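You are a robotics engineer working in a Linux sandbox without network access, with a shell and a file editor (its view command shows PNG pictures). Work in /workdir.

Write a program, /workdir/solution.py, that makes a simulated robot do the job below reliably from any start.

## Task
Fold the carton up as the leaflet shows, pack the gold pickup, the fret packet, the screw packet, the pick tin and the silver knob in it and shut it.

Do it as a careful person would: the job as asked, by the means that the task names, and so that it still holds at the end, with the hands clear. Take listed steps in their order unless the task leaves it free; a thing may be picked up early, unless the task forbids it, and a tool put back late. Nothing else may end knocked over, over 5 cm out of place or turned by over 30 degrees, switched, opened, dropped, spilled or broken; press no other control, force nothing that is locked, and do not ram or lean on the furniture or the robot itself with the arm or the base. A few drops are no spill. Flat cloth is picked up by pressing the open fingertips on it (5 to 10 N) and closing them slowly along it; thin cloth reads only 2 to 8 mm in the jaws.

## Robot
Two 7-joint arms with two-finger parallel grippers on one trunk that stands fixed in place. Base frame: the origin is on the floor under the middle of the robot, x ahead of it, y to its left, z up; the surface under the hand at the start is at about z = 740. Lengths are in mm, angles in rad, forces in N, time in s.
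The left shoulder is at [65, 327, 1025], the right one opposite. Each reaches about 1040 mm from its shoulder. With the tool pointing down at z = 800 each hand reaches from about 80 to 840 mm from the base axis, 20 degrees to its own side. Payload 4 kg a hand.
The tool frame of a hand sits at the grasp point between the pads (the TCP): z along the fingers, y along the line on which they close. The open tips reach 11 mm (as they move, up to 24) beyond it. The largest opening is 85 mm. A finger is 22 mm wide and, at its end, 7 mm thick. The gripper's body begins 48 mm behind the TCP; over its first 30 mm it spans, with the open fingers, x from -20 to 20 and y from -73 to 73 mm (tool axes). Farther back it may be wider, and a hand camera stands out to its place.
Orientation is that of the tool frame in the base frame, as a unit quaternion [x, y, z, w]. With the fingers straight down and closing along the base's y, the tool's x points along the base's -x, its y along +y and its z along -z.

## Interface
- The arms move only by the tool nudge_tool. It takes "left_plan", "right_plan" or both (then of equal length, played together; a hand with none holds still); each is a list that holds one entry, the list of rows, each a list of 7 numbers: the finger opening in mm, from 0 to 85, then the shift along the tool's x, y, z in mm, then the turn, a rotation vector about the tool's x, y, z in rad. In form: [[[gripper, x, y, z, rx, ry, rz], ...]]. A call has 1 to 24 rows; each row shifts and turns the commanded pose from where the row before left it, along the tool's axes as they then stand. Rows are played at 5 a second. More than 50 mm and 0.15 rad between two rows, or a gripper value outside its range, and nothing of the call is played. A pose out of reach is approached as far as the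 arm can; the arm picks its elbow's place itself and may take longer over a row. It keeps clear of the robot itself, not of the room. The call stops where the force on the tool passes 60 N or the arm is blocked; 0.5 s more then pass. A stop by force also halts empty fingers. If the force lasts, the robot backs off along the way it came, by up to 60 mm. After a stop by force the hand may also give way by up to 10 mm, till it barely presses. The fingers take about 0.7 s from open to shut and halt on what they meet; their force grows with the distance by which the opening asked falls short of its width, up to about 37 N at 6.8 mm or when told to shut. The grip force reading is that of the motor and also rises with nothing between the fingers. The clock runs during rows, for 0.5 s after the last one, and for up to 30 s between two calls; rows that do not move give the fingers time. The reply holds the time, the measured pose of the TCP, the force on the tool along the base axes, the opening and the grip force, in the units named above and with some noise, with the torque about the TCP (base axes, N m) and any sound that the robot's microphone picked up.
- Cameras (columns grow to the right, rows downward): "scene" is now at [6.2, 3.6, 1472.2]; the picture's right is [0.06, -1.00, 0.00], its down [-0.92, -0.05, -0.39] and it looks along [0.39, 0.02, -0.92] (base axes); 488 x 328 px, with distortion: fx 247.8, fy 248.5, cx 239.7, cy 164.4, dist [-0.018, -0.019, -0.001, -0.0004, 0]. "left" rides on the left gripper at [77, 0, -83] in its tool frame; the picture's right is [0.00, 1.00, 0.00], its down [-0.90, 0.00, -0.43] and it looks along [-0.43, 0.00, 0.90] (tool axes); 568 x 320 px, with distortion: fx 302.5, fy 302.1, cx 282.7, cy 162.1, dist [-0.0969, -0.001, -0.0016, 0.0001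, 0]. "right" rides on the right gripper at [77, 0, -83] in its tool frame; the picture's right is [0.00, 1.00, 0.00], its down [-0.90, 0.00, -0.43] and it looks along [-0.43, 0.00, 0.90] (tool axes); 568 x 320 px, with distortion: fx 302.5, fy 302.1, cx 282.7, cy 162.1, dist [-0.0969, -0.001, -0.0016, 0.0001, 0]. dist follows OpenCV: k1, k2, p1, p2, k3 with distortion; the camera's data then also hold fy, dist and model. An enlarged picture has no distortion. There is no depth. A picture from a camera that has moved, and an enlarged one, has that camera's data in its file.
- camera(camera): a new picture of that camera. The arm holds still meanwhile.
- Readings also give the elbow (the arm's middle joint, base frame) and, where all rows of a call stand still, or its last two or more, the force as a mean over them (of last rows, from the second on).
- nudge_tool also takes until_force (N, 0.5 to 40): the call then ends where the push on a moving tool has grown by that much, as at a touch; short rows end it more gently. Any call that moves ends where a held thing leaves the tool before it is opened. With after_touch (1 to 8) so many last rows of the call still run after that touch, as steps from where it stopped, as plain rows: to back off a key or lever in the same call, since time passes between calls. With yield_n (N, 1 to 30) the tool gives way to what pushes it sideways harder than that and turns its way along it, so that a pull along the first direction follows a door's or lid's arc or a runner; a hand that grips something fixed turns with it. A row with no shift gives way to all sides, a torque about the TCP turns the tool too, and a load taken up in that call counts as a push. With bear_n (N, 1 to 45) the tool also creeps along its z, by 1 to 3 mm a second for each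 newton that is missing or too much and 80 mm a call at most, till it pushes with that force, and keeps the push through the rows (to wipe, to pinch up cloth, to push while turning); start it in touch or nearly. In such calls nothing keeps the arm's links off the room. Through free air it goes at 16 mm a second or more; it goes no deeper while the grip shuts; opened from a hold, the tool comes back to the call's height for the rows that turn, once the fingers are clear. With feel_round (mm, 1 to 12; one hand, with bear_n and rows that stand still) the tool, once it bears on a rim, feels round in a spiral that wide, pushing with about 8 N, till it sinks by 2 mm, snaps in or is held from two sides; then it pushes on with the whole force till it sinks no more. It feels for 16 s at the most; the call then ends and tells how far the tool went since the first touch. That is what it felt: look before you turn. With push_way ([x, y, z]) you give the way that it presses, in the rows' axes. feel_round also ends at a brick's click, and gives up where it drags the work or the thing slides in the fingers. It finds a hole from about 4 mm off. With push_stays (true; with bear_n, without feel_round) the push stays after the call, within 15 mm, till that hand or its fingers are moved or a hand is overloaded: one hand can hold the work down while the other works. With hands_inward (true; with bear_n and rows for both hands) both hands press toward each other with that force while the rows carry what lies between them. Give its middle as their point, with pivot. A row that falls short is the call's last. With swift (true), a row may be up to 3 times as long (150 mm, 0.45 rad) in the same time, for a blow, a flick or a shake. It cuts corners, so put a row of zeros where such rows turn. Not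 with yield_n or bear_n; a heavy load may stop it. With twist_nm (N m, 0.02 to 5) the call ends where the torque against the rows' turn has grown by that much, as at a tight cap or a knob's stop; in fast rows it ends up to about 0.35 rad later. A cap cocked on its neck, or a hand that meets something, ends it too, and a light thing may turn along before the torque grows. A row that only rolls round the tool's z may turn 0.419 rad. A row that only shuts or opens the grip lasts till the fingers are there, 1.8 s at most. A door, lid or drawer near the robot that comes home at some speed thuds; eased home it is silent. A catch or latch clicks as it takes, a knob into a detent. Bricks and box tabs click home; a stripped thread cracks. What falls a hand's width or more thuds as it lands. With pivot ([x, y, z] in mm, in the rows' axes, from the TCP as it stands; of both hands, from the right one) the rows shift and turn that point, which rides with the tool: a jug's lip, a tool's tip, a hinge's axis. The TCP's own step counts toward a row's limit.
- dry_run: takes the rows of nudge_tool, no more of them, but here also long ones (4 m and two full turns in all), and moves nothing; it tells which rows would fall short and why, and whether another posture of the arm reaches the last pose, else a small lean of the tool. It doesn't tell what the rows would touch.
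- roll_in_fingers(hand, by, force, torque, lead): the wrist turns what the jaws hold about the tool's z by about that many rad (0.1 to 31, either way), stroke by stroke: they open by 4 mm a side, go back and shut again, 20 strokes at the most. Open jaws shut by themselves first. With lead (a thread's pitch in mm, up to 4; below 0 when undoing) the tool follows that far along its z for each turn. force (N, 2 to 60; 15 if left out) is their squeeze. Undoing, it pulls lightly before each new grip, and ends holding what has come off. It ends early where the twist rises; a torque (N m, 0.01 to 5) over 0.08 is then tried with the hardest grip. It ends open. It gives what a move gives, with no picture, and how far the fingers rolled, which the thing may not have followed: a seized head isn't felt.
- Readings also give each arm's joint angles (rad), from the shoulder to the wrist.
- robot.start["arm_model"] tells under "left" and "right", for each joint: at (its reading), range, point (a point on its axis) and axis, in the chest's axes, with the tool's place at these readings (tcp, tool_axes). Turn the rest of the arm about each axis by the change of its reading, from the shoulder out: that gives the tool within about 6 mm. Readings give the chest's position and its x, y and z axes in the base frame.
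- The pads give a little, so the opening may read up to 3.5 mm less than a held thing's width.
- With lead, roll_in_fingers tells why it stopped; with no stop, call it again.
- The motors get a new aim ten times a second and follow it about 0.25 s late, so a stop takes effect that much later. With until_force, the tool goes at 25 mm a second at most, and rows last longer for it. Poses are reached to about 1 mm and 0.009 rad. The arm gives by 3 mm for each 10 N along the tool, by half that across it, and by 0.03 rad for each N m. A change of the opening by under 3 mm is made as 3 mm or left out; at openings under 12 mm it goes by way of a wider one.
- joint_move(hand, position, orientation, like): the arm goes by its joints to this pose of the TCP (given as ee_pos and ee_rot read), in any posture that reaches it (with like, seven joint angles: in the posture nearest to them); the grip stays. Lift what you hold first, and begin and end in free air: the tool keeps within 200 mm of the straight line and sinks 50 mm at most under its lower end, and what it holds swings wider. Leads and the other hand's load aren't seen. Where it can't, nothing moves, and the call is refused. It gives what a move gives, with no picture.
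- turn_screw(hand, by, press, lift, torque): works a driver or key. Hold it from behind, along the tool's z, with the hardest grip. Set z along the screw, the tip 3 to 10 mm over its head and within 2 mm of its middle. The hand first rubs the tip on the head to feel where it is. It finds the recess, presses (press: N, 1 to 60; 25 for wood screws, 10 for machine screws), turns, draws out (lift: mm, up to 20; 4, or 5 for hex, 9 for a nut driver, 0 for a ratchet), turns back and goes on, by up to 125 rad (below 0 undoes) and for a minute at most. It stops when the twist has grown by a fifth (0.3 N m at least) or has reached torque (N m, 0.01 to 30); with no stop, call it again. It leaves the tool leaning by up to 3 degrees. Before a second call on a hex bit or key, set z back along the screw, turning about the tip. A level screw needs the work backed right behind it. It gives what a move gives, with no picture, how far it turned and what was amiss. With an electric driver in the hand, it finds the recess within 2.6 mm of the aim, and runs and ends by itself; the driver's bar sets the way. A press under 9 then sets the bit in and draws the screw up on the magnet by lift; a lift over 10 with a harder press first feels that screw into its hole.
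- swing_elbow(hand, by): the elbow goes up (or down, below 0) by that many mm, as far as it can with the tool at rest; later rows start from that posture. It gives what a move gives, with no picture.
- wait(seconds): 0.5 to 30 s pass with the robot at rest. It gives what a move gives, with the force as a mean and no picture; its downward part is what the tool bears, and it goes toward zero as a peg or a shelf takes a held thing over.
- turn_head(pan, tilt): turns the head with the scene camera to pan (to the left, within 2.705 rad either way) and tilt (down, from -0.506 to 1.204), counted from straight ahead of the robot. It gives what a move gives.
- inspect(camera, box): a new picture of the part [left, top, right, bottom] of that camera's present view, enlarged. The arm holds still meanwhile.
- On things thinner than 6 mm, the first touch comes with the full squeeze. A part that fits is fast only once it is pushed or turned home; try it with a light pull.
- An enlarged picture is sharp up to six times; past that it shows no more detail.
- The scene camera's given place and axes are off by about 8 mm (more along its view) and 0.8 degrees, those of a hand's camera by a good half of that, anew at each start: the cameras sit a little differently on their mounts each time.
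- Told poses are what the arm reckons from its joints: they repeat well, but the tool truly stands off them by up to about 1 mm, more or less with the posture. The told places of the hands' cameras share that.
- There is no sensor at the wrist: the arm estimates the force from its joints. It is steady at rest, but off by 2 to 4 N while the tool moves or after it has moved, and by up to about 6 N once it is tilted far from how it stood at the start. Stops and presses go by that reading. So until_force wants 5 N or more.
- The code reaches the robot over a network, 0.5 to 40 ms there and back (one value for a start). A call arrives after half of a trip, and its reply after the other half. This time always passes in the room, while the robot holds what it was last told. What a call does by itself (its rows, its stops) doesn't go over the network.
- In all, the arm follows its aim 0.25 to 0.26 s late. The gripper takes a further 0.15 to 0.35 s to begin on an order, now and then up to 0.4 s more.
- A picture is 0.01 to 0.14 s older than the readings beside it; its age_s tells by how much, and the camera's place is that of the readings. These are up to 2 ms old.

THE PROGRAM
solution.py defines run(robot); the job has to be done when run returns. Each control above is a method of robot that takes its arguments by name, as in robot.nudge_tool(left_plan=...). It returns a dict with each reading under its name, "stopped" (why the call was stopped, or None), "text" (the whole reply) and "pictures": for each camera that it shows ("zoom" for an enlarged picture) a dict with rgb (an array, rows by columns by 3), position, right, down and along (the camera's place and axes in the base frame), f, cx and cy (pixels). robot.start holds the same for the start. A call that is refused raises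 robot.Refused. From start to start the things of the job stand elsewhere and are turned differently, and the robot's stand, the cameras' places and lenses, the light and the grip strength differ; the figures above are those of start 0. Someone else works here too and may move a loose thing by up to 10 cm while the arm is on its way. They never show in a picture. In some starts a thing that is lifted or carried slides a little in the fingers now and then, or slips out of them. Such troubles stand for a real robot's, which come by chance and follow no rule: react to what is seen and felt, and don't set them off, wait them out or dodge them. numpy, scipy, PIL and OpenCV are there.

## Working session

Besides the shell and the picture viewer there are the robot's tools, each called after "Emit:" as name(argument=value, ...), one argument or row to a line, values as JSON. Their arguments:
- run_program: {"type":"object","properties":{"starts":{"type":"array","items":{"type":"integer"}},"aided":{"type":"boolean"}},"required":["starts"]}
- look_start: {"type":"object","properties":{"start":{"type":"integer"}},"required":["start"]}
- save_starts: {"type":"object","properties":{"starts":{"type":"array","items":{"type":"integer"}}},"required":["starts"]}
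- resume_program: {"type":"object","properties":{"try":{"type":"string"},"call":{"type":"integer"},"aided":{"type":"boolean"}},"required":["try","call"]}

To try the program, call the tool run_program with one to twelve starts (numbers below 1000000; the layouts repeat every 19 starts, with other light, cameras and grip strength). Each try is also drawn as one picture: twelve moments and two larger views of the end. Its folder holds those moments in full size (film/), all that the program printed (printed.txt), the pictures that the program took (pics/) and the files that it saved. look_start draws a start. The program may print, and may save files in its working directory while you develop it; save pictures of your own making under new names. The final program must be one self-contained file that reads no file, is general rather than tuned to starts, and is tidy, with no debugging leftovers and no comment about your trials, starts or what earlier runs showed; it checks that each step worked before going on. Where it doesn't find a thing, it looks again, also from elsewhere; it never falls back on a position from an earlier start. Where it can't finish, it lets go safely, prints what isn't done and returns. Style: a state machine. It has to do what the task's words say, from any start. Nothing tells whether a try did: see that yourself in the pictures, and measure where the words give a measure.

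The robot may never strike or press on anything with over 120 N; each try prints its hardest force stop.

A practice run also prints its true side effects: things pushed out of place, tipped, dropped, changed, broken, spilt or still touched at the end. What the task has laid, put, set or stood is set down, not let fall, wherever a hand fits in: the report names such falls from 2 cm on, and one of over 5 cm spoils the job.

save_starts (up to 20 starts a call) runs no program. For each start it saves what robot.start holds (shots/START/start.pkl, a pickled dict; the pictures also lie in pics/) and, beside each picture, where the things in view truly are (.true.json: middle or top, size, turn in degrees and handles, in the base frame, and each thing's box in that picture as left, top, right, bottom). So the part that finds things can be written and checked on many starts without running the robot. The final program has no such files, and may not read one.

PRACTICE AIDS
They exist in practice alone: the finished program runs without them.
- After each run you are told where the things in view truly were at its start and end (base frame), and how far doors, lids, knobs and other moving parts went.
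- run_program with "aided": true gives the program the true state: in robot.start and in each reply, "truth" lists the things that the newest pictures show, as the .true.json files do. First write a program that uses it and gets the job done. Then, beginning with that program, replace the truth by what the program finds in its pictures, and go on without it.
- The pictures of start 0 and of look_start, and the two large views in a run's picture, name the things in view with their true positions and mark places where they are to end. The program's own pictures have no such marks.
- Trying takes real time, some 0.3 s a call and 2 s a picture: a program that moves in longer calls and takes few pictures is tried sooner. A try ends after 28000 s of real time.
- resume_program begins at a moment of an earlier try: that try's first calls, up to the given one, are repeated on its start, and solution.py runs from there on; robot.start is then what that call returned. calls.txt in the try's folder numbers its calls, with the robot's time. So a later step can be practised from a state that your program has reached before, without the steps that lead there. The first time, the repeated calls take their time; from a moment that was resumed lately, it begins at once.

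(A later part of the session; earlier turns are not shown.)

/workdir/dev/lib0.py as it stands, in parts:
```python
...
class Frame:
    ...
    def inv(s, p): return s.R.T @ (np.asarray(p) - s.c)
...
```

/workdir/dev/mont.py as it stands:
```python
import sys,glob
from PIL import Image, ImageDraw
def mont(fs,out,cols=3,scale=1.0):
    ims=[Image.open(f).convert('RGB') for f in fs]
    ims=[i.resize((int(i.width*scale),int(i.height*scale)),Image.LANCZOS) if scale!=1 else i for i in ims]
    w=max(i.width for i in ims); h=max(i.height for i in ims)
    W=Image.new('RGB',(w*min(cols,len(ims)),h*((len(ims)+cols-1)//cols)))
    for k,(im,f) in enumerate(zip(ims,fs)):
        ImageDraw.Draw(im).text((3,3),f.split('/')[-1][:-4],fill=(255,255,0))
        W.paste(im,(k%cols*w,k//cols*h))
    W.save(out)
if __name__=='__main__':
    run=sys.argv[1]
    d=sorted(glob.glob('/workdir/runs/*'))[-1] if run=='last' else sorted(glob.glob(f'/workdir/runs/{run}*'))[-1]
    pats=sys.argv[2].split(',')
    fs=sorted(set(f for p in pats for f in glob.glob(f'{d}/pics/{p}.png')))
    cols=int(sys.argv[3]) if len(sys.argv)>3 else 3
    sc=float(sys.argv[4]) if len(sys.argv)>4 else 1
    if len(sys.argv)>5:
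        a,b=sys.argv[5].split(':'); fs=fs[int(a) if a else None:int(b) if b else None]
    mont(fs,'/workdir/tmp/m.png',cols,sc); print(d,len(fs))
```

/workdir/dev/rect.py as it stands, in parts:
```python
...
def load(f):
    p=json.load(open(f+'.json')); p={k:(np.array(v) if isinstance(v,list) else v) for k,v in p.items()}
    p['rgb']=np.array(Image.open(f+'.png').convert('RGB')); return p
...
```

View /workdir/tmp/m.png

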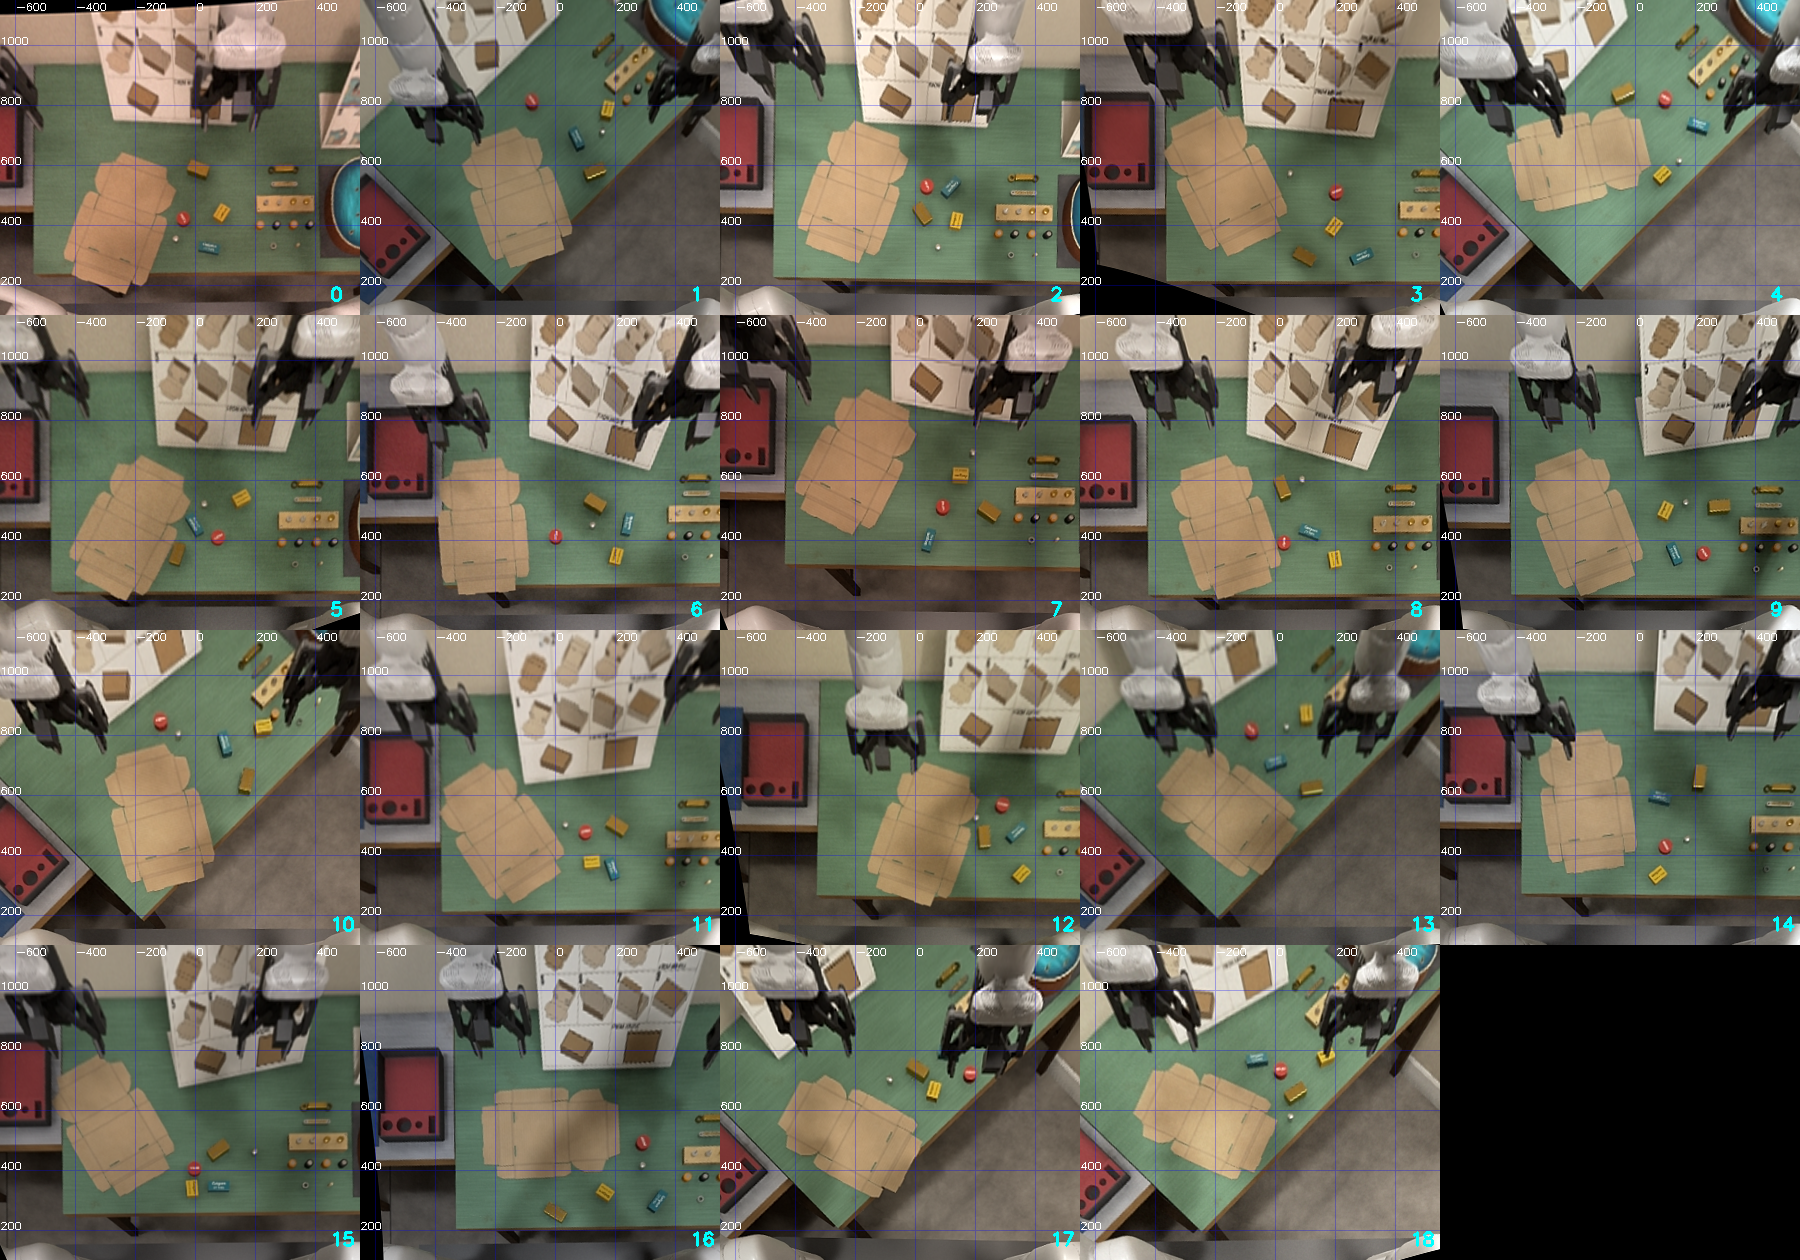

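```bash
cd /workdir; python3 dev/mont.py 003 '*zoom' 3 0.9
```

```text
/workdir/runs/003_start11 7
```

View /workdir/tmp/m.png

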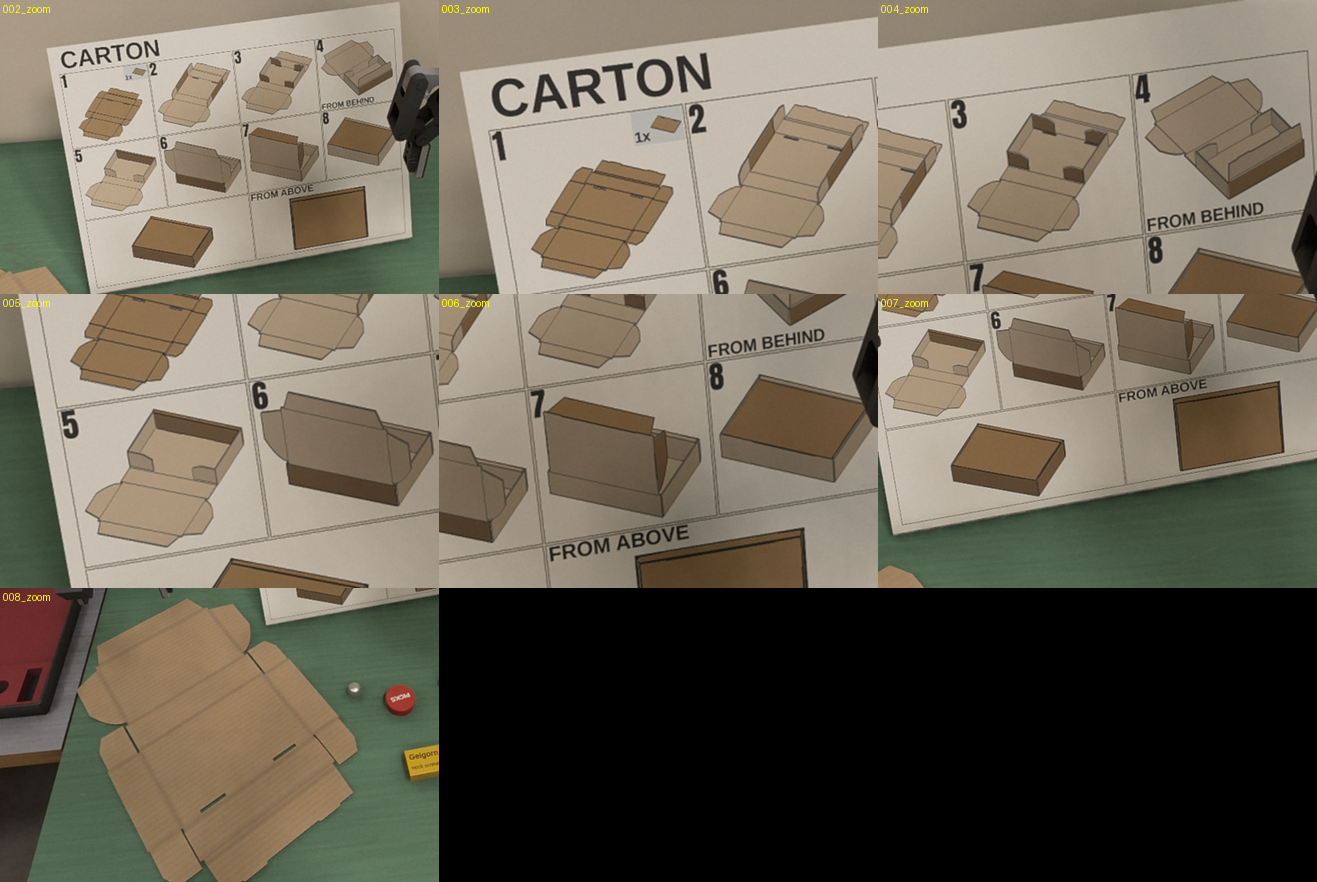

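```bash
cd /workdir; cat > dev/kin.py <<'EOF'
import pickle, numpy as np
from scipy.spatial.transform import Rotation as Rot
S=pickle.load(open('/workdir/shots/14/start.pkl','rb'))
M=S['arm_model']; CH=np.array([0,0,1025.])
def fk(h,q):
    m=M[h]; R=np.eye(3); t=np.zeros(3); ax=[]; pt=[]
    for a,p,q0,qi in zip(m['axis'],m['point'],m['at'],q):
        a=np.array(a); p=np.array(p); ax.append(R@a); pt.append(R@p+t+CH)
        Ri=Rot.from_rotvec(a/np.linalg.norm(a)*(qi-q0)).as_matrix()
        t=R@(p-Ri@p)+t; R=R@Ri
    return R@np.array(m['tcp'])+t+CH, R@np.array(m['tool_axes']).T, np.array(ax), np.array(pt)
LIM=np.array(M['left']['range'])
Q0=np.array([-0.3,0.5,-0.8,1.5,0.35,1.3,2.55])
def ik(h,p,R,q=None,it=80,mid=0.02):
    q=np.array(Q0 if q is None else q,float)
    for _ in range(it):
        P,Q,ax,pt=fk(h,q)
        e=np.r_[(p-P)/300,Rot.from_matrix(R@Q.T).as_rotvec()]
        J=np.vstack([np.cross(ax,P-pt).T/300,ax.T])
        Ji=J.T@np.linalg.inv(J@J.T+1e-3*np.eye(6))
        u=(q-LIM.mean(1))/(LIM[:,1]-LIM[:,0])*2
        n=-mid*np.sign(u)*np.clip(abs(u)-0.85,0,1)*20
        d=Ji@e+(np.eye(7)-Ji@J)@n
        d*=min(1,0.3/max(abs(d).max(),1e-9))
        q=np.clip(q+d,LIM[:,0],LIM[:,1])
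    P,Q,ax,pt=fk(h,q)
    return q,np.linalg.norm(p-P),np.degrees(Rot.from_matrix(R@Q.T).magnitude()),pt
if __name__=='__main__':
    np.set_printoptions(precision=0,suppress=True,linewidth=200)
    D=np.diag([-1.,1,-1])
    for h,p in (('left',[450,300,790]),('left',[730,180,770]),('left',[260,180,770]),('left',[450,150,790]),('right',[450,0,790]),('right',[260,180,770]),('right',[650,30,770]),('right',[500,-200,770])):
        for sg in (1,-1):
            q=None; out=[]
            for a in range(0,361,10):
                q,e,r,pt=ik(h,np.array(p,float),Rot.from_euler('z',sg*a,degrees=True).as_matrix()@D,q,it=30)
                if a==0: q00=q; el=pt[3]
                if e>1 or r>0.5: break
            print(h,p,'roll to',sg*(a-10),np.degrees(q00),el,np.degrees(q))
EOF
python3 dev/kin.py
```

```text
left [450, 300, 790] roll to 350 [-19.  39. -34. 115.  37.  36. 141.] [ 308.  423. 1352.] [  44.   49.   62.  118.  -57.   51. -129.]
left [450, 300, 790] roll to -70 [-19.  39. -34. 115.  37.  36. 141.] [ 308.  423. 1352.] [ -37.   93. -106.  115.   86.  105.  175.]
left [730, 180, 770] roll to 350 [  2.  72. -38.  40.  38.  75. 153.] [ 460.  322. 1156.] [  28.   74.   58.   43.  -56.   81. -173.]
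left [730, 180, 770] roll to -30 [  2.  72. -38.  40.  38.  75. 153.] [ 460.  322. 1156.] [ -4.  86. -88.  40.  85.  92. 175.]
left [260, 180, 770] roll to 350 [ 24.  31. -17. 142.  48.  12.  94.] [ 259.  248. 1386.] [  68.   35.   43.  144.  -69.   24. -143.]
left [260, 180, 770] roll to -120 [ 24.  31. -17. 142.  48.  12.  94.] [ 259.  248. 1386.] [ -9.  86. -99. 141.  81.  93. 175.]
left [450, 150, 790] roll to 350 [  2.  43. -34. 108.  36.  40. 123.] [ 343.  327. 1337.] [  64.   53.   63.  110.  -58.   57. -152.]
left [450, 150, 790] roll to -80 [  2.  43. -34. 108.  36.  40. 123.] [ 343.  327. 1337.] [ -16.   89. -101.  107.   86.  100.  175.]
right [450, 0, 790] roll to 90 [ 20.  50. -35.  91.  35.  50. 112.] [ 363. -227. 1298.] [   5.   90. -101.   90.   90.  101.  175.]
right [450, 0, 790] roll to -350 [ 20.  50. -35.  91.  35.  50. 112.] [ 363. -227. 1298.] [  79.   72.   82.   94.  -72.   82. -168.]
right [260, 180, 770] roll to 110 [ 51.  55. -33.  83.  34.  52.  86.] [ 282.  -70. 1269.] [ 36.  88. -95.  83.  89.  95. 175.]
right [260, 180, 770] roll to -330 [ 51.  55. -33.  83.  34.  52.  86.] [ 282.  -70. 1269.] [ 105.   83.   92.   86.  -83.   93. -175.]
right [650, 30, 770] roll to 40 [ 22.  73. -35.  38.  34.  76. 136.] [ 433. -185. 1154.] [ 16.  82. -75.  38.  73.  87. 175.]
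right [650, 30, 770] roll to -340 [ 22.  73. -35.  38.  34.  76. 136.] [ 433. -185. 1154.] [  49.   80.   77.   41.  -73.   89. -175.]
right [500, -200, 770] roll to 70 [ -5.  47. -33. 103.  37.  41. 131.] [ 365. -362. 1313.] [-23.  89. -97. 102.  88.  97. 175.]
right [500, -200, 770] roll to -350 [ -5.  47. -33. 103.  37.  41. 131.] [ 365. -362. 1313.] [  52.   55.   58.  105.  -58.   56. -147.]
```

```bash
cd /workdir; cat > dev/clear.py <<'EOF'
import numpy as np, cv2
from scipy.spatial import cKDTree
from scipy.spatial.transform import Rotation as Rot
def reach(g): return float(np.interp(g,[0,20,40,60,85],[24.4,24.7,23.0,19.4,11.2]))
def box(x0,x1,y0,y1,z0,z1,s=5):
    a=[np.linspace(u,v,max(2,int((v-u)/s)+1)) for u,v in((x0,x1),(y0,y1),(z0,z1))]
    G=np.stack(np.meshgrid(*a,indexing='ij'),-1); m=np.ones(G.shape[:3],bool); m[1:-1,1:-1,1:-1]=False
    return G[m]
def cyl(r,z0,z1,s=8):
    t,z=np.meshgrid(np.linspace(0,2*np.pi,int(2*np.pi*r/s)),np.arange(z0,z1+1,s)); return np.c_[r*np.cos(t).ravel(),r*np.sin(t).ravel(),z.ravel()]
BODY=np.vstack([box(-20,20,-20,20,-83,-50),box(-30,30,-42,42,-105,-75),cyl(37.5,-150,-105),box(-56,-33,-20,20,-123,-85),box(62,97,-18,18,-117,-84),box(33,78,-50,50,-170,-137,8),cyl(46,-330,-150,12)])
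_c={}
def grip(g):
    g=round(g)
    if g not in _c:
        t=reach(g); h=g/2
        f=[box(-11,11,h,h+5.3,t-6,t,3),box(-11,11,h,h+12.5,t-39,t-6,4)]
        pl=np.array([[h+12.5,t-39],[h+27,t-50],[62+11*g/85,-65+(t-24.4)*0.3],[42,-83]])
        for a,b in zip(pl[:-1],pl[1:]):
            for u in np.linspace(0,1,10):
                y,z=a+(b-a)*u; w=13 if z>-35 else 20
                f.append(np.array([[x,y,z] for x in np.linspace(-w,w,7)]))
        for u in np.linspace(0,1,8):
            y,z=np.array([h+6,t-39])*(1-u)+np.array([13,-55])*u; f.append(np.array([[x,y,z] for x in np.linspace(-19,19,7)]))
        f=np.vstack(f); _c[g]=np.vstack([f,f*[1,-1,1],BODY])
    return _c[g]
def pts(pose): p,R,g=pose; return grip(g)@R.T+p
def mir(P): return [(-x,y) for x,y in P]
EARF=[(104.5,-65.8),(147,-65.8),(147,-104),(138,-125),(104.5,-125)]; EARB=[(104.5,65.8),(147,65.8),(147,100),(137.5,120),(104.5,120)]
SIDE=[(101.5,-65.8),(149.3,-65.8),(149.3,65.8),(101.5,65.8)]
WING=[(97.2,122.3),(105,124),(112,129),(121,138),(129,151),(136.3,165),(136.3,222.5),(97.2,238)]
def band(w0,y0,w1,y1): return [(-w0,y0),(w0,y0),(w1,y1),(-w1,y1)]
PAN={'B':(None,(0,0),(1,0),band(101.5,-69.1,101.5,69.1)),
 'RS':('B',(101.5,0),(1,0),SIDE),'LS':('B',(-101.5,0),(-1,0),mir(SIDE)),
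 'RFE':('RS',(0,-65.8),(0,-1),EARF),'RBE':('RS',(0,65.8),(0,1),EARB),'LFE':('LS',(0,-65.8),(0,-1),mir(EARF)),'LBE':('LS',(0,65.8),(0,1),mir(EARB)),
 'FW':('B',(0,-69.1),(0,-1),band(103,-69.1,103,-116.1)),'WT':('FW',(0,-116.1),(0,-1),band(100,-116.1,100,-123)),'IW':('WT',(0,-123),(0,-1),band(99.5,-123,96.5,-167.3)),
 'BW':('B',(0,69.1),(0,1),band(101.5,69.1,101.5,116.1)),'L':('BW',(0,116.1),(0,1),band(97.2,116.1,97.2,244.3)),'LF':('L',(0,244.3),(0,1),band(93,244.3,81,283.5)),
 'RLW':('L',(97.2,0),(1,0),WING),'LLW':('L',(-97.2,0),(-1,0),mir(WING))}
def place(ang):
    T={}
    for n,(par,h,u,_) in PAN.items():
        if par is None: T[n]=(np.eye(3),np.zeros(3)); continue
        Rp,tp=T[par]; h=np.array([*h,1.4]); R=Rot.from_rotvec(np.cross([*u,0],[0,0,1])*np.radians(ang.get(n,0))).as_matrix()
        T[n]=(Rp@R,Rp@(h-R@h)+tp)
    return T
def pdist(P,n,T):
    R,t=T[n]; Q=(P-t)@R; poly=np.array(PAN[n][3],float)
    if np.cross(np.r_[poly[1]-poly[0],0],np.r_[poly[2]-poly[1],0])[2]<0: poly=poly[::-1]
    d=np.full(len(Q),1e9); ins=np.ones(len(Q),bool)
    for a,b in zip(poly,np.roll(poly,-1,0)):
        e=b-a; w=Q[:,:2]-a; s=np.clip(w@e/(e@e),0,1); d=np.minimum(d,np.linalg.norm(w-s[:,None]*e,axis=1)); ins&=e[0]*w[:,1]-e[1]*w[:,0]>=0
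    d[ins]=0
    return np.hypot(d,np.maximum(abs(Q[:,2]-1.4)-1.4,0)).min()
def panels(pose,ang,skip=()):
    P=pts(pose); T=place(ang); return {n:pdist(P,n,T) for n in PAN if n not in skip}
def hands(a,b): return cKDTree(pts(a)).query(pts(b))[0].min()
def draw(poses,ang,f='/workdir/tmp/a.png',s=1.3):
    T=place(ang); ims=[]
    for i,j,lo,hi in((0,2,-20,300),(1,2,-20,300),(0,1,-200,320)):
        im=np.full((int(520*s),int(560*s),3),255,np.uint8); m=lambda P:np.c_[(P[:,i]+(280 if i==0 else 240))*s,(hi-P[:,j])*s].astype(np.int32)
        for pose,c in zip(poses,[(255,0,0),(0,0,255),(0,150,0)]*9):
            for u in m(pts(pose)): cv2.circle(im,tuple(map(int,u)),1,c,-1)
        for n in PAN:
            R,t=T[n]; cv2.polylines(im,[m(np.c_[PAN[n][3],np.full(len(PAN[n][3]),1.4)]@R.T+t)],True,(0,0,0),1)
        ims.append(im)
    cv2.imwrite(f,np.hstack(ims))
EOF
python3 - <<'EOF'
import json,glob
for i in range(19):
    d=json.load(open(f'/workdir/shots/{i}/pics/000_scene.true.json'))
    d=d if isinstance(d,list) else d.get('things')
    c=[t for t in d if t['name']=='carton'][0]
    print(i,c['size'],c['foot_top_z'],end='; ')
print(sorted(set(t['name'] for i in range(19) for t in json.load(open(f'/workdir/shots/{i}/pics/000_scene.true.json')))))
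EOF
```

```text
0 [203.0, 138.0, 3.0] [740.0, 743.0]; 1 [203.0, 138.0, 3.0] [740.0, 743.0]; 2 [203.0, 138.0, 3.0] [740.0, 743.0]; 3 [203.0, 138.0, 3.0] [740.0, 743.0]; 4 [203.0, 138.0, 3.0] [740.0, 743.0]; 5 [203.0, 138.0, 3.0] [740.0, 743.0]; 6 [203.0, 138.0, 3.0] [740.0, 743.0]; 7 [203.0, 138.0, 3.0] [740.0, 743.0]; 8 [203.0, 138.0, 3.0] [740.0, 743.0]; 9 [203.0, 138.0, 3.0] [740.0, 743.0]; 10 [203.0, 138.0, 3.0] [740.0, 743.0]; 11 [203.0, 138.0, 3.0] [740.0, 743.0]; 12 [203.0, 138.0, 3.0] [740.0, 743.0]; 13 [203.0, 138.0, 3.0] [740.0, 743.0]; 14 [203.0, 138.0, 3.0] [740.0, 743.0]; 15 [203.0, 138.0, 3.0] [740.0, 743.0]; 16 [203.0, 138.0, 3.0] [740.0, 743.0]; 17 [203.0, 138.0, 3.0] [740.0, 743.0]; 18 [203.0, 138.0, 3.0] [740.0, 743.0]; Traceback (most recent call last):
  File "<stdin>", line 7, in <module>
  File "<stdin>", line 7, in <genexpr>
TypeError: string indices must be integers, not 'str'
```

```bash
cd /workdir; cat > dev/lib1.py <<'EOF'
import time
import numpy as np, cv2
from scipy.spatial.transform import Rotation as Rot
np.set_printoptions(precision=1, suppress=True, linewidth=200)
HANDS = ("left", "right")
OTHER = {"left": "right", "right": "left"}
SIGN = {"left": -1, "right": 1}
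TABLE = 740.0
DOWN = np.array([[0., -1, 0], [-1, 0, 0], [0, 0, -1]])
def unit(v):
    v = np.asarray(v, float); return v / np.linalg.norm(v)
def rz(a): return Rot.from_euler("z", a, degrees=True).as_matrix()
def sin(a): return np.sin(np.radians(a))
def cos(a): return np.cos(np.radians(a))
def reach(g): return float(np.interp(g, [0, 20, 40, 50, 60, 72, 85], [24.4, 24.7, 23.0, 21.5, 19.4, 16.0, 11.2]))
class Frame:
    def __init__(s, x, y, yaw): s.c = np.array([x, y, TABLE]); s.yaw = yaw; s.R = rz(yaw)
    def P(s, *v): return s.c + s.R @ np.array(v, float).ravel()
    def V(s, *v): return s.R @ np.array(v, float).ravel()
    def inv(s, p): return s.R.T @ (np.asarray(p) - s.c)
    def pose(s, tip, lean=(0, 0), roll=0, g=0.0, pad=None, up=0.0):
        R = Rot.from_rotvec(np.radians([-lean[1], lean[0], 0])).as_matrix() @ rz(roll) @ DOWN
        side = 0 if pad is None else np.sign(R[:2, 1] @ pad) * g / 2
        return (s.P(np.asarray(tip, float) - R @ [0, side, reach(g) - up]), s.R @ R, g)
def lifted(pose, dz, g=None): return (pose[0] + [0, 0, dz], pose[1], pose[2] if g is None else g)
class Rig:
    def __init__(s, robot):
        s.robot = robot; s.r = robot.start
        s.g = {h: float(np.clip(s.r[h + "_gripper_width"], 0, 85)) for h in HANDS}
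        s.cmd = {h: s.meas(h) for h in HANDS}
        s.truth = {}; s.note(s.r); s.n = 0
    def note(s, r):
        for t in r.get("truth", []) or []: s.truth[t["name"]] = t
    def meas(s, h): return np.array(s.r[h + "_ee_pos"], float), Rot.from_quat(s.r[h + "_ee_rot"]).as_matrix()
    def force(s, h): return np.array(s.r[h + "_ft_force"], float)
    def err(s, h): return s.meas(h)[0] - s.cmd[h][0]
    def now(s, h): return (*s.cmd[h], s.g[h])
    def sync(s, h): s.cmd[h] = s.meas(h)
    def call(s, name, **kw):
        r = getattr(s.robot, name)(**kw); s.n += 1
        if "left_ee_pos" in r: s.r = r
        s.note(r)
        for l in r.get("text", "").splitlines():
            if any(w in l.lower() for w in ("sound", "click", "thud", "short", "crack")): print("   >", l[:160])
        return r
    def go(s, left=None, right=None, step=45.0, turn=0.14, **kw):
        ways = {h: w for h, w in (("left", left), ("right", right)) if w}
        n = max(len(w) for w in ways.values())
        rows = {h: [] for h in ways}; poses = {h: [] for h in ways}
        cur = {h: s.cmd[h] for h in ways}
        for i in range(n):
            tg = {h: w[min(i, len(w) - 1)] for h, w in ways.items()}
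            k = 1
            for h in ways:
                k = max(k, int(np.ceil(np.linalg.norm(tg[h][0] - cur[h][0]) / step - 1e-6)),
                        int(np.ceil(Rot.from_matrix(cur[h][1].T @ tg[h][1]).magnitude() / turn - 1e-6)))
            for h in ways:
                p0, R0 = cur[h]; p1, R1, g = tg[h]
                rv = Rot.from_matrix(R0.T @ R1).as_rotvec() / k
                p, R = p0, R0
                for j in range(1, k + 1):
                    q = p0 + (p1 - p0) * j / k
                    rows[h].append([float(g), *map(float, R.T @ (q - p)), *map(float, rv)])
                    p, R = q, R @ Rot.from_rotvec(rv).as_matrix()
                    poses[h].append((p, R))
                cur[h] = (p, R)
        tot = len(next(iter(rows.values())))
        cuts = list(range(tot % 24 or 24, tot + 1, 24))
        for a, b in zip([0] + cuts, cuts):
            r = s.call("nudge_tool", **{h + "_plan": [rows[h][a:b]] for h in ways}, **kw)
            for h in ways:
                s.cmd[h] = poses[h][b - 1]; s.g[h] = rows[h][b - 1][0]
            if r["stopped"]:
                if "as was asked" not in r["stopped"]: print("  STOP", r["stopped"][:100])
                for h in HANDS: s.sync(h)
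                break
        return r
    def do(s, h, way, **kw): return s.go(**{h: way}, **kw)
    def angles(s, pics=("scene",)):
        seen = {}
        for c in pics:
            r = s.call("camera", camera=c)
            for t in r.get("truth", []): seen[t["name"]] = t
        ab = lambda n: "".join(w[0] for w in n.split()[1:]).upper()
        c = seen.get("carton", {})
        return " ".join(f"{ab(n)}={t['now']:.0f}" for n, t in sorted(seen.items()) if abs(t.get("now", 0)) > 0.4) + f" | {c.get('centre')} {c.get('yaw')} tilt {c.get('tilt')} t={s.r['t']:.0f} n={s.n}"
    def carton(s):
        t = s.truth["carton"]
        ax = [u["axis"] for n, u in s.truth.items() if n == "carton left side"]
        return Frame(t["centre"][0], t["centre"][1], t["yaw"])
    def zoom(s, P, half=40, cam="scene", pic=None):
        pic = pic or s.call("camera", camera=cam)["pictures"][cam]
        d = np.asarray(P, float) - pic["position"]
        u = pic["cx"] + pic["f"] * (d @ pic["right"]) / (d @ pic["along"]); v = pic["cy"] + pic["f"] * (d @ pic["down"]) / (d @ pic["along"])
        H, W = pic["rgb"].shape[:2]; hv = half * H / W
        u = np.clip(u, half, W - half); v = np.clip(v, hv, H - hv)
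        return s.call("inspect", camera=cam, box=[int(u - half), int(v - hv), int(u + half), int(v + hv)])
EOF
cat > dev/e10.py <<'EOF'
def run(robot):
    g = Rig(robot); C = g.carton()
    print(robot.start["text"][-600:])
    one = lambda C, z: C.pose([0, 0, z], g=85)
    g.go(left=[one(C, 60), one(C, 10), one(C, -1), one(C, -1)]); print("press", g.force("left"), g.err("left"))
    D = Frame(C.c[0] - 40, C.c[1], C.yaw)
    g.go(left=[one(D, -1)], step=6); print("slide", g.force("left"), g.err("left"), g.angles())
    E = Frame(D.c[0], D.c[1], C.yaw - 20)
    g.go(left=[one(E, -1)], turn=0.05); print("turn", g.force("left"), g.r["left_torque"], g.err("left"), g.angles())
    g.go(left=[one(E, 60)]); g.angles(); C = g.carton()
    two = lambda C, s, z: C.pose([s * 125, 0, z], lean=(s * 10, 0))
    g.go(left=[two(C, -1, z) for z in (60, 10, 0, 0)], right=[two(C, 1, z) for z in (100, 10, 0, 0)])
    print("press", g.force("left"), g.force("right"))
    for x, y, a in ((450, 170, -110), (440, 160, -90)):
        fs = [Frame(*(np.array([*C.c[:2], C.yaw]) * (1 - u) + u * np.array([x, y, a]))) for u in np.linspace(0, 1, 10)]
        g.go(left=[two(f, -1, 0) for f in fs], right=[two(f, 1, 0) for f in fs])
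        print("two", g.force("left"), g.force("right"), g.err("left"), g.err("right"), g.angles()); C = fs[-1]
    g.go(left=[two(C, -1, 150)], right=[two(C, 1, 150)]); print(g.angles())
EOF
cat dev/lib1.py dev/e10.py > solution.py
```

```text
(no output)
```

Emit:
run_program(
  starts=[14],
  aided=true,
)

```text
start 14: the program ran to its end; ended at 16 s after 14 calls; force stops 0; side effects: none; picture: runs/017_start14/film.png
truly, at the start (base frame, mm): carton middle [511.0, 166.0, 741.0], turned -82.0 degrees; gold pickup middle [638.0, -194.0, 751.0], turned -97.0 degrees; carton inside top [512.0, 167.0, 743.0], turned -82.0 degrees; fret packet middle [576.0, -67.0, 749.0], turned 77.0 degrees; screw packet middle [324.0, -63.0, 750.0], turned -50.0 degrees; pick tin middle [418.0, -87.0, 748.0], turned 30.0 degrees; silver knob middle [441.0, -157.0, 750.0], turned 164.0 degrees; carton left side middle [492.0, 290.0, 741.0], turned to 0.0 degrees (shut 90.0, open 0.0); carton front wall middle [419.0, 153.0, 741.0], turned to -0.0 degrees (shut 90.0, open 0.0); carton back wall middle [602.0, 180.0, 741.0], turned to -0.0 degrees (shut 90.0, open 0.0); carton wall top middle [392.0, 149.0, 741.0], turned to -0.0 degrees (shut 90.0, open 0.0); carton left front ear middle [399.0, 276.0, 741.0], turned to -0.0 degrees (shut 90.0, open 0.0); carton left back ear middle [584.0, 303.0, 741.0], turned to 0.0 degrees (shut 90.0, open 0.0); carton inner wall middle [366.0, 145.0, 741.0], turned to 0.0 degrees (shut 90.0, open 0.0); carton right side middle [529.0, 43.0, 741.0], turned to 0.0 degrees (shut 90.0, open 0.0); carton lid middle [689.0, 193.0, 741.0], turned to -0.0 degrees (shut 90.0, open 0.0)
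truly, at the end (base frame, mm): carton middle [461.0, 163.0, 742.0], turned -86.0 degrees; gold pickup middle [638.0, -194.0, 751.0], turned -97.0 degrees; carton inside top [462.0, 163.0, 743.0], turned -86.0 degrees; fret packet middle [576.0, -67.0, 749.0], turned 77.0 degrees; screw packet middle [324.0, -63.0, 750.0], turned -50.0 degrees; pick tin middle [418.0, -87.0, 748.0], turned 30.0 degrees; silver knob middle [441.0, -157.0, 750.0], turned 164.0 degrees; carton left side middle [451.0, 288.0, 742.0], turned to -0.0 degrees (shut 90.0, open 0.0); carton right side middle [470.0, 38.0, 742.0], turned to -0.0 degrees (shut 90.0, open 0.0); carton right front ear middle [375.0, 31.0, 742.0], turned to 0.2 degrees (shut 90.0, open 0.0); carton left front ear middle [357.0, 281.0, 742.0], turned to 0.2 degrees (shut 90.0, open 0.0); carton left back ear middle [543.0, 294.0, 742.0], turned to 0.3 degrees (shut 90.0, open 0.0); carton right back ear middle [562.0, 45.0, 742.0], turned to 0.2 degrees (shut 90.0, open 0.0); carton front wall middle [368.0, 156.0, 742.0], turned to 0.0 degrees (shut 90.0, open 0.0); carton wall top middle [341.0, 154.0, 742.0], turned to -0.0 degrees (shut 90.0, open 0.0); carton back wall middle [553.0, 170.0, 742.0], turned to -0.0 degrees (shut 90.0, open 0.0)
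truly, parts that move: carton left side turns from 90 (shut) to 0 (open) degrees: 0 at the start, 0 to 0.1 on the way, -0 at the end; carton front wall turns from 90 (shut) to 0 (open) degrees: -0 at the start, -0 to -0 on the way, 0 at the end; carton back wall turns from 90 (shut) to 0 (open) degrees: -0 at the start, -0 to -0 on the way, -0 at the end; carton wall top turns from 90 (shut) to 0 (open) degrees: -0 at the start, -0 to -0 on the way, -0 at the end; carton left front ear turns from 90 (shut) to 0 (open) degrees: -0 at the start, -0 to 0.2 on the way, 0.2 at the end; carton left back ear turns from 90 (shut) to 0 (open) degrees: 0 at the start, 0 to 0.3 on the way, 0.3 at the end; carton inner wall turns from 90 (shut) to 0 (open) degrees: 0 at the start, 0 to 0 on the way, -0 at the end; carton right side turns from 90 (shut) to 0 (open) degrees: 0 at the start, 0 to 0.1 on the way, -0 at the end
0.0, 0.0, 0.0]
left_gripper_width: 85.1
left_grip_force: 0.1
left_joint angles: [-0.173, 0.508, -0.688, 1.534, 0.333, 1.22, 2.573]
left_elbow: [256.9, 370.9, 1393.9]
right_ee_pos: [493.1, -228.5, 1034.1]
right_ee_rot: [-0.001, 1.0, 0.0, 0.002]
right_ft_force: [0.0, 0.0, 0.0]
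right_torque: [0.0, 0.0, 0.0]
right_gripper_width: 85.1
right_grip_force: 0.1
right_joint angles: [-0.445, 0.572, -1.14, 1.459, 0.522, 1.436, 2.442]
right_elbow: [256.9, -434.0, 1381.9]
chest position: [0.1, -0.1, 1024.8]
chest axes: [[1.0, 0.0004, 0.0], [-0.0004, 1.0, 0.0], [0.0, 0.0, 1.0]]
head pan, tilt: [-0.031, 1.007]
press [-2.   1.8  6.1] [0.3 0.6 2.8]
slide [2.2 0.3 5.4] [ 2.  -0.6  3.2]  | [483.0, 164.0, 741.0] -82.0 tilt 0 t=4 n=3
turn [-0.7 -0.9  5.9] [0.01, -0.21, 0.12] [ 0.7 -1.1  3. ]  | [483.0, 164.0, 741.0] -82.0 tilt 0 t=6 n=5
press [-1.2 -0.4  4.8] [ 0.  -1.6  5.3]
two [-2.3  0.8  4.4] [ 2.2 -0.9  4.5] [-1.1  0.4  2.4] [2.1 0.9 3.6]  | [466.0, 167.0, 741.0] -98.0 tilt 0 t=12 n=10
two [2.1 1.5 3.1] [-3.4  0.1  4.7] [1.6 0.2 2.4] [-1.7  2.1  3.5]  | [461.0, 163.0, 741.0] -86.0 tilt 0 t=15 n=12
 | [461.0, 163.0, 742.0] -86.0 tilt 0 t=16 n=14
```

```bash
cd /workdir; cat > dev/e10.py <<'EOF'
def run(robot):
    g = Rig(robot); C = g.carton()
    for X, z, gg, st in ((85, -4, 0, 10), (85, -4, 0, 25), (125, -4, 0, 10), (125, -7, 0, 10), (125, -2, 0, 10)):
        two = lambda C, s, z: C.pose([s * X, 0, z], lean=(s * 8, 0), g=gg)
        g.go(left=[two(C, -1, u) for u in (30, 10, z, z)], right=[two(C, 1, u) for u in (30, 10, z, z)])
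        d = np.array([-40, 30, -20]) * (1 if C.c[0] > 490 else -1)
        fs = [Frame(*(np.array([*C.c[:2], C.yaw]) + u * d)) for u in np.linspace(0, 1, st)]
        g.go(left=[two(f, -1, z) for f in fs], right=[two(f, 1, z) for f in fs])
        f = g.force("left"), g.force("right")
        g.go(left=[two(fs[-1], -1, 30)], right=[two(fs[-1], 1, 30)]); g.angles(); D = g.carton()
        print(X, z, st, *f, d, D.c - C.c, D.yaw - C.yaw); C = D
EOF
cat dev/lib1.py dev/e10.py > solution.py
```

```text
(no output)
```

Emit:
run_program(
  starts=[14],
  aided=true,
)

```text
start 14: the program ran to its end; ended at 29 s after 21 calls; force stops 0; side effects: none; picture: runs/018_start14/film.png
truly, at the start (base frame, mm): carton middle [511.0, 166.0, 741.0], turned -82.0 degrees; gold pickup middle [638.0, -194.0, 751.0], turned -97.0 degrees; carton inside top [512.0, 167.0, 743.0], turned -82.0 degrees; fret packet middle [576.0, -67.0, 749.0], turned 77.0 degrees; screw packet middle [324.0, -63.0, 750.0], turned -50.0 degrees; pick tin middle [418.0, -87.0, 748.0], turned 30.0 degrees; silver knob middle [441.0, -157.0, 750.0], turned 164.0 degrees; carton left side middle [492.0, 290.0, 741.0], turned to 0.0 degrees (shut 90.0, open 0.0); carton front wall middle [419.0, 153.0, 741.0], turned to -0.0 degrees (shut 90.0, open 0.0); carton back wall middle [602.0, 180.0, 741.0], turned to -0.0 degrees (shut 90.0, open 0.0); carton wall top middle [392.0, 149.0, 741.0], turned to -0.0 degrees (shut 90.0, open 0.0); carton left front ear middle [399.0, 276.0, 741.0], turned to -0.0 degrees (shut 90.0, open 0.0); carton left back ear middle [584.0, 303.0, 741.0], turned to 0.0 degrees (shut 90.0, open 0.0); carton inner wall middle [366.0, 145.0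, 741.0], turned to 0.0 degrees (shut 90.0, open 0.0); carton right side middle [529.0, 43.0, 741.0], turned to 0.0 degrees (shut 90.0, open 0.0); carton lid middle [689.0, 193.0, 741.0], turned to -0.0 degrees (shut 90.0, open 0.0)
truly, at the end (base frame, mm): carton middle [497.0, 180.0, 742.0], turned -90.0 degrees; gold pickup middle [638.0, -194.0, 751.0], turned -97.0 degrees; carton inside top [499.0, 180.0, 743.0], turned -90.0 degrees; fret packet middle [576.0, -67.0, 749.0], turned 77.0 degrees; screw packet middle [324.0, -63.0, 750.0], turned -50.0 degrees; pick tin middle [418.0, -87.0, 748.0], turned 30.0 degrees; silver knob middle [441.0, -157.0, 750.0], turned 164.0 degrees; carton left side middle [498.0, 305.0, 741.0], turned to -0.0 degrees (shut 90.0, open 0.0); carton right side middle [496.0, 55.0, 742.0], turned to -0.0 degrees (shut 90.0, open 0.0); carton right back ear middle [588.0, 54.0, 742.0], turned to 0.4 degrees (shut 90.0, open 0.0); carton left front ear middle [403.0, 305.0, 742.0], turned to 0.2 degrees (shut 90.0, open 0.0); carton left back ear middle [590.0, 304.0, 742.0], turned to 0.8 degrees (shut 90.0, open 0.0); carton right front ear middle [401.0, 55.0, 742.0], turned to 0.2 degrees (shut 90.0, open 0.0); carton back wall middle [590.0, 179.0, 742.0], turned to -0.0 degrees (shut 90.0, open 0.0); carton front wall middle [404.0, 180.0, 742.0], turned to 0.0 degrees (shut 90.0, open 0.0); carton right lid wing middle [679.0, 64.0, 742.0], turned to 0.0 degrees (shut 90.0, open 0.0)
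truly, parts that move: carton left side turns from 90 (shut) to 0 (open) degrees: 0 at the start, -0.1 to 0.1 on the way, -0 at the end; carton front wall turns from 90 (shut) to 0 (open) degrees: -0 at the start, -0 to 0.1 on the way, 0 at the end; carton back wall turns from 90 (shut) to 0 (open) degrees: -0 at the start, -0 to 0.1 on the way, -0 at the end; carton wall top turns from 90 (shut) to 0 (open) degrees: -0 at the start, -0 to -0 on the way, -0 at the end; carton left front ear turns from 90 (shut) to 0 (open) degrees: -0 at the start, -0 to 0.2 on the way, 0.2 at the end; carton left back ear turns from 90 (shut) to 0 (open) degrees: 0 at the start, 0 to 0.8 on the way, 0.8 at the end; carton inner wall turns from 90 (shut) to 0 (open) degrees: 0 at the start, 0 to 0 on the way, 0 at the end; carton right side turns from 90 (shut) to 0 (open) degrees: 0 at the start, -0.1 to 0.1 on the way, -0 at the end
85 -4 10 [ 0.9 -3.2 11.3] [ 5.7 -3.6 11. ] [-40  30 -20] [-27.  21.   0.] -12.0
85 -4 25 [ 0.4  6.1 11.2] [-4.3  1.9 11.1] [ 40 -30  20] [ 35. -26.   0.] 15.0
125 -4 10 [-0.9 -4.2 11. ] [ 4.9 -2.2  9.8] [-40  30 -20] [-27.  23.   0.] -13.0
125 -7 10 [-1.8 -4.5 17.4] [ 7.9 -3.4 13.8] [-40  30 -20] [-23.  20.   0.] -12.0
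125 -2 10 [1.1 4.5 8.1] [-3.5  0.2  9.7] [ 40 -30  20] [ 28. -24.   0.] 14.0
```

```bash
cd /workdir; cat > dev/paths.py <<'EOF'
def turn_up(C, hinge, out, w, end, roll=0, press=8.0, z0=0.0, g=50):
    """waypoints (approach, fold) that lift a flat panel by its edge with the pad and fold it over"""
    h, u = np.array(hinge, float), np.array(out, float)
    at = lambda d, z: C.pose([*(h + d * u), z], lean=4.5 * u, roll=roll, g=g, pad=u)
    r = w - press
    start = [at(w + 6, 25), at(w + 6, 5), at(w + 6, z0 - 1.5), at(w + 6, z0 - 1.5), at(w + 1, z0 - 1.5), at(w - 2, z0 - 1.5)] + [at(r, z0 - 1.5)] * 3
    quick = [at(r * cos(a), z0 + (r + 3) * sin(a)) for a in (17, 33, 50)]
    q = w - 9
    rest = [at(q * cos(a) + 1.4 * sin(a), 1.4 + q * sin(a) - 1.4 * cos(a)) for a in np.linspace(50, end, int((end - 50) / 14) + 2)[1:]]
    return start + quick, rest
def ear_path(C, sx, sy, angles, r=44, z=10):
    out = []
    for a in angles:
        d = np.array([-sx * sin(a), sy * cos(a)]); n = np.array([sx * cos(a), sy * sin(a)])
        c = np.array([sx * 101.5, sy * 65.8]) + r * d + n * (1.4 + 12.5 * abs(n[0]) + 11 * abs(n[1]))
        out.append(C.pose([*c, z]))
    return out
def roll_path(C, X, roll):
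    """the back finger rolls the inner wall over while the front finger keeps the front wall upright"""
    out = []
    for a, lam in ((110, 25), (90, 25), (70, 25), (50, 25), (30, 25), (15, 25), (0, 22), (-15, 18), (-30, 12), (-45, 6), (-60, 0)):
        hy, hz = np.interp(a, [-90, 90], [-62.2, -69.1]), np.interp(a, [-90, 0, 90], [48.4, 53, 55.3])
        y, z = hy + 36 * cos(a) - 2 * sin(a), hz + 36 * sin(a) + 2 * cos(a)
        g = min(50, (y + 71) / cos(lam)) if a < 16 else 50
        out.append(C.pose([X, y, z], lean=(0, -lam), roll=roll, g=g, pad=(0, 1)))
    return out
EOF
cat > dev/opt.py <<'EOF'
import sys; sys.path.insert(0,'/workdir/dev')
exec(open('/workdir/dev/lib1.py').read()); exec(open('/workdir/dev/paths.py').read())
import clear as K
from scipy.spatial import cKDTree
C=Frame(0,0,0); C.c[2]=0
def best(work,ang,xr,yr,rolls,skip=('B',),n=250,lmax=35,seed=0):
    tree=cKDTree(np.vstack([K.pts(w)[::2] for w in work])); rng=np.random.default_rng(seed); res=[]
    def sc(v,roll):
        p=C.pose([v[0],v[1],2.8],lean=v[2:4],roll=roll); P=K.pts(p)
        d=tree.query(P[::2])[0].min(); pp=min(min(K.panels(p,a,skip=[k for k in K.PAN if not (a.get(k,0) or k in a)]).values(),default=99) for a in ang)
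        low=P[np.linalg.norm(P[:,:2]-v[:2],axis=1)>70][:,2].min()
        return min(d/3,pp,(low-25)/1.5)-0.1*np.hypot(*v[2:4]),d,pp,low
    for roll in rolls:
        b=None
        for i in range(n):
            v=np.array([rng.uniform(*xr),rng.uniform(*yr),*rng.uniform(-lmax,lmax,2)]) if i<n/4 else b[1]+rng.normal(0,5,4)
            v[0]=np.clip(v[0],*xr); v[1]=np.clip(v[1],*yr)
            if np.hypot(*v[2:])>lmax: v[2:]*=lmax/np.hypot(*v[2:])
            s=sc(v,roll)
            if b is None or s[0]>b[0][0]: b=(s,v)
        print(' roll',roll,b[1].round(),'hands %.0f panels %.0f low %.0f'%b[0][1:])
if __name__=='__main__':
    up={'RS':90,'LS':90,'LFE':0,'LBE':0}
    for yw in (0,35,-35):
        a,b=turn_up(C,(101.5,yw),(1,0),47.8,155); print('side',yw); best(a[-3:]+b[::2]+b[-1:],[up],(-70,20),(-50,50),(0,90,180))
    e={'RS':90,'LS':90,'LFE':80,'LBE':80}
    w=ear_path(C,1,-1,range(-40,151,38))+ear_path(C,1,1,range(-40,151,38)); print('ears'); best(w,[e],(-70,20),(-45,45),(0,90,180))
    e={**e,'RFE':90,'RBE':80,'LFE':90,'FW':90,'WT':45,'IW':45}
    for X in (25,60):
        w=roll_path(C,X,-90)[::2]; print('roll',X); best(w,[e],(-70,20),(0,50),(0,90,180))
EOF
time python3 dev/opt.py
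```

```text
side 0
 roll 0 [-40.  50. -11.  15.] hands 27 panels 10 low 61
 roll 90 [-55.  50. -15.  21.] hands 32 panels 11 low 43
 roll 180 [-49.  50.   3.  29.] hands 38 panels 13 low 50
side 35
 roll 0 [-48. -50.  -0. -18.] hands 39 panels 16 low 73
 roll 90 [-36. -38. -29. -13.] hands 34 panels 11 low 41
 roll 180 [-40. -14. -10. -15.] hands 24 panels 9 low 62
side -35
 roll 0 [-31.  50.  -4.  32.] hands 44 panels 16 low 50
 roll 90 [-57.  50.  -7.  19.] hands 47 panels 16 low 53
 roll 180 [-52.  50.   6.  23.] hands 55 panels 18 low 56
ears
 roll 0 [-70. -12.   0.   0.] hands 12 panels 5 low 111
 roll 90 [-31.   5. -35.   2.] hands 29 panels 10 low 46
 roll 180 [-70.   8.  -0.  -1.] hands 13 panels 4 low 112
roll 25
 roll 0 [ 2. 50. -1. 35.] hands 40 panels 20 low 46
 roll 90 [-13.  47. -19.  10.] hands 29 panels 8 low 55
 roll 180 [-63.  30.   3.  12.] hands 26 panels 10 low 79
roll 60
 roll 0 [-0. 50. -2. 34.] hands 47 panels 18 low 50
 roll 90 [ -9.  42. -12.  16.] hands 47 panels 16 low 54
 roll 180 [-63.  20.  15.  21.] hands 39 panels 14 low 46
real	1m57.166s
user	1m55.514s
sys	0m0.269s
```

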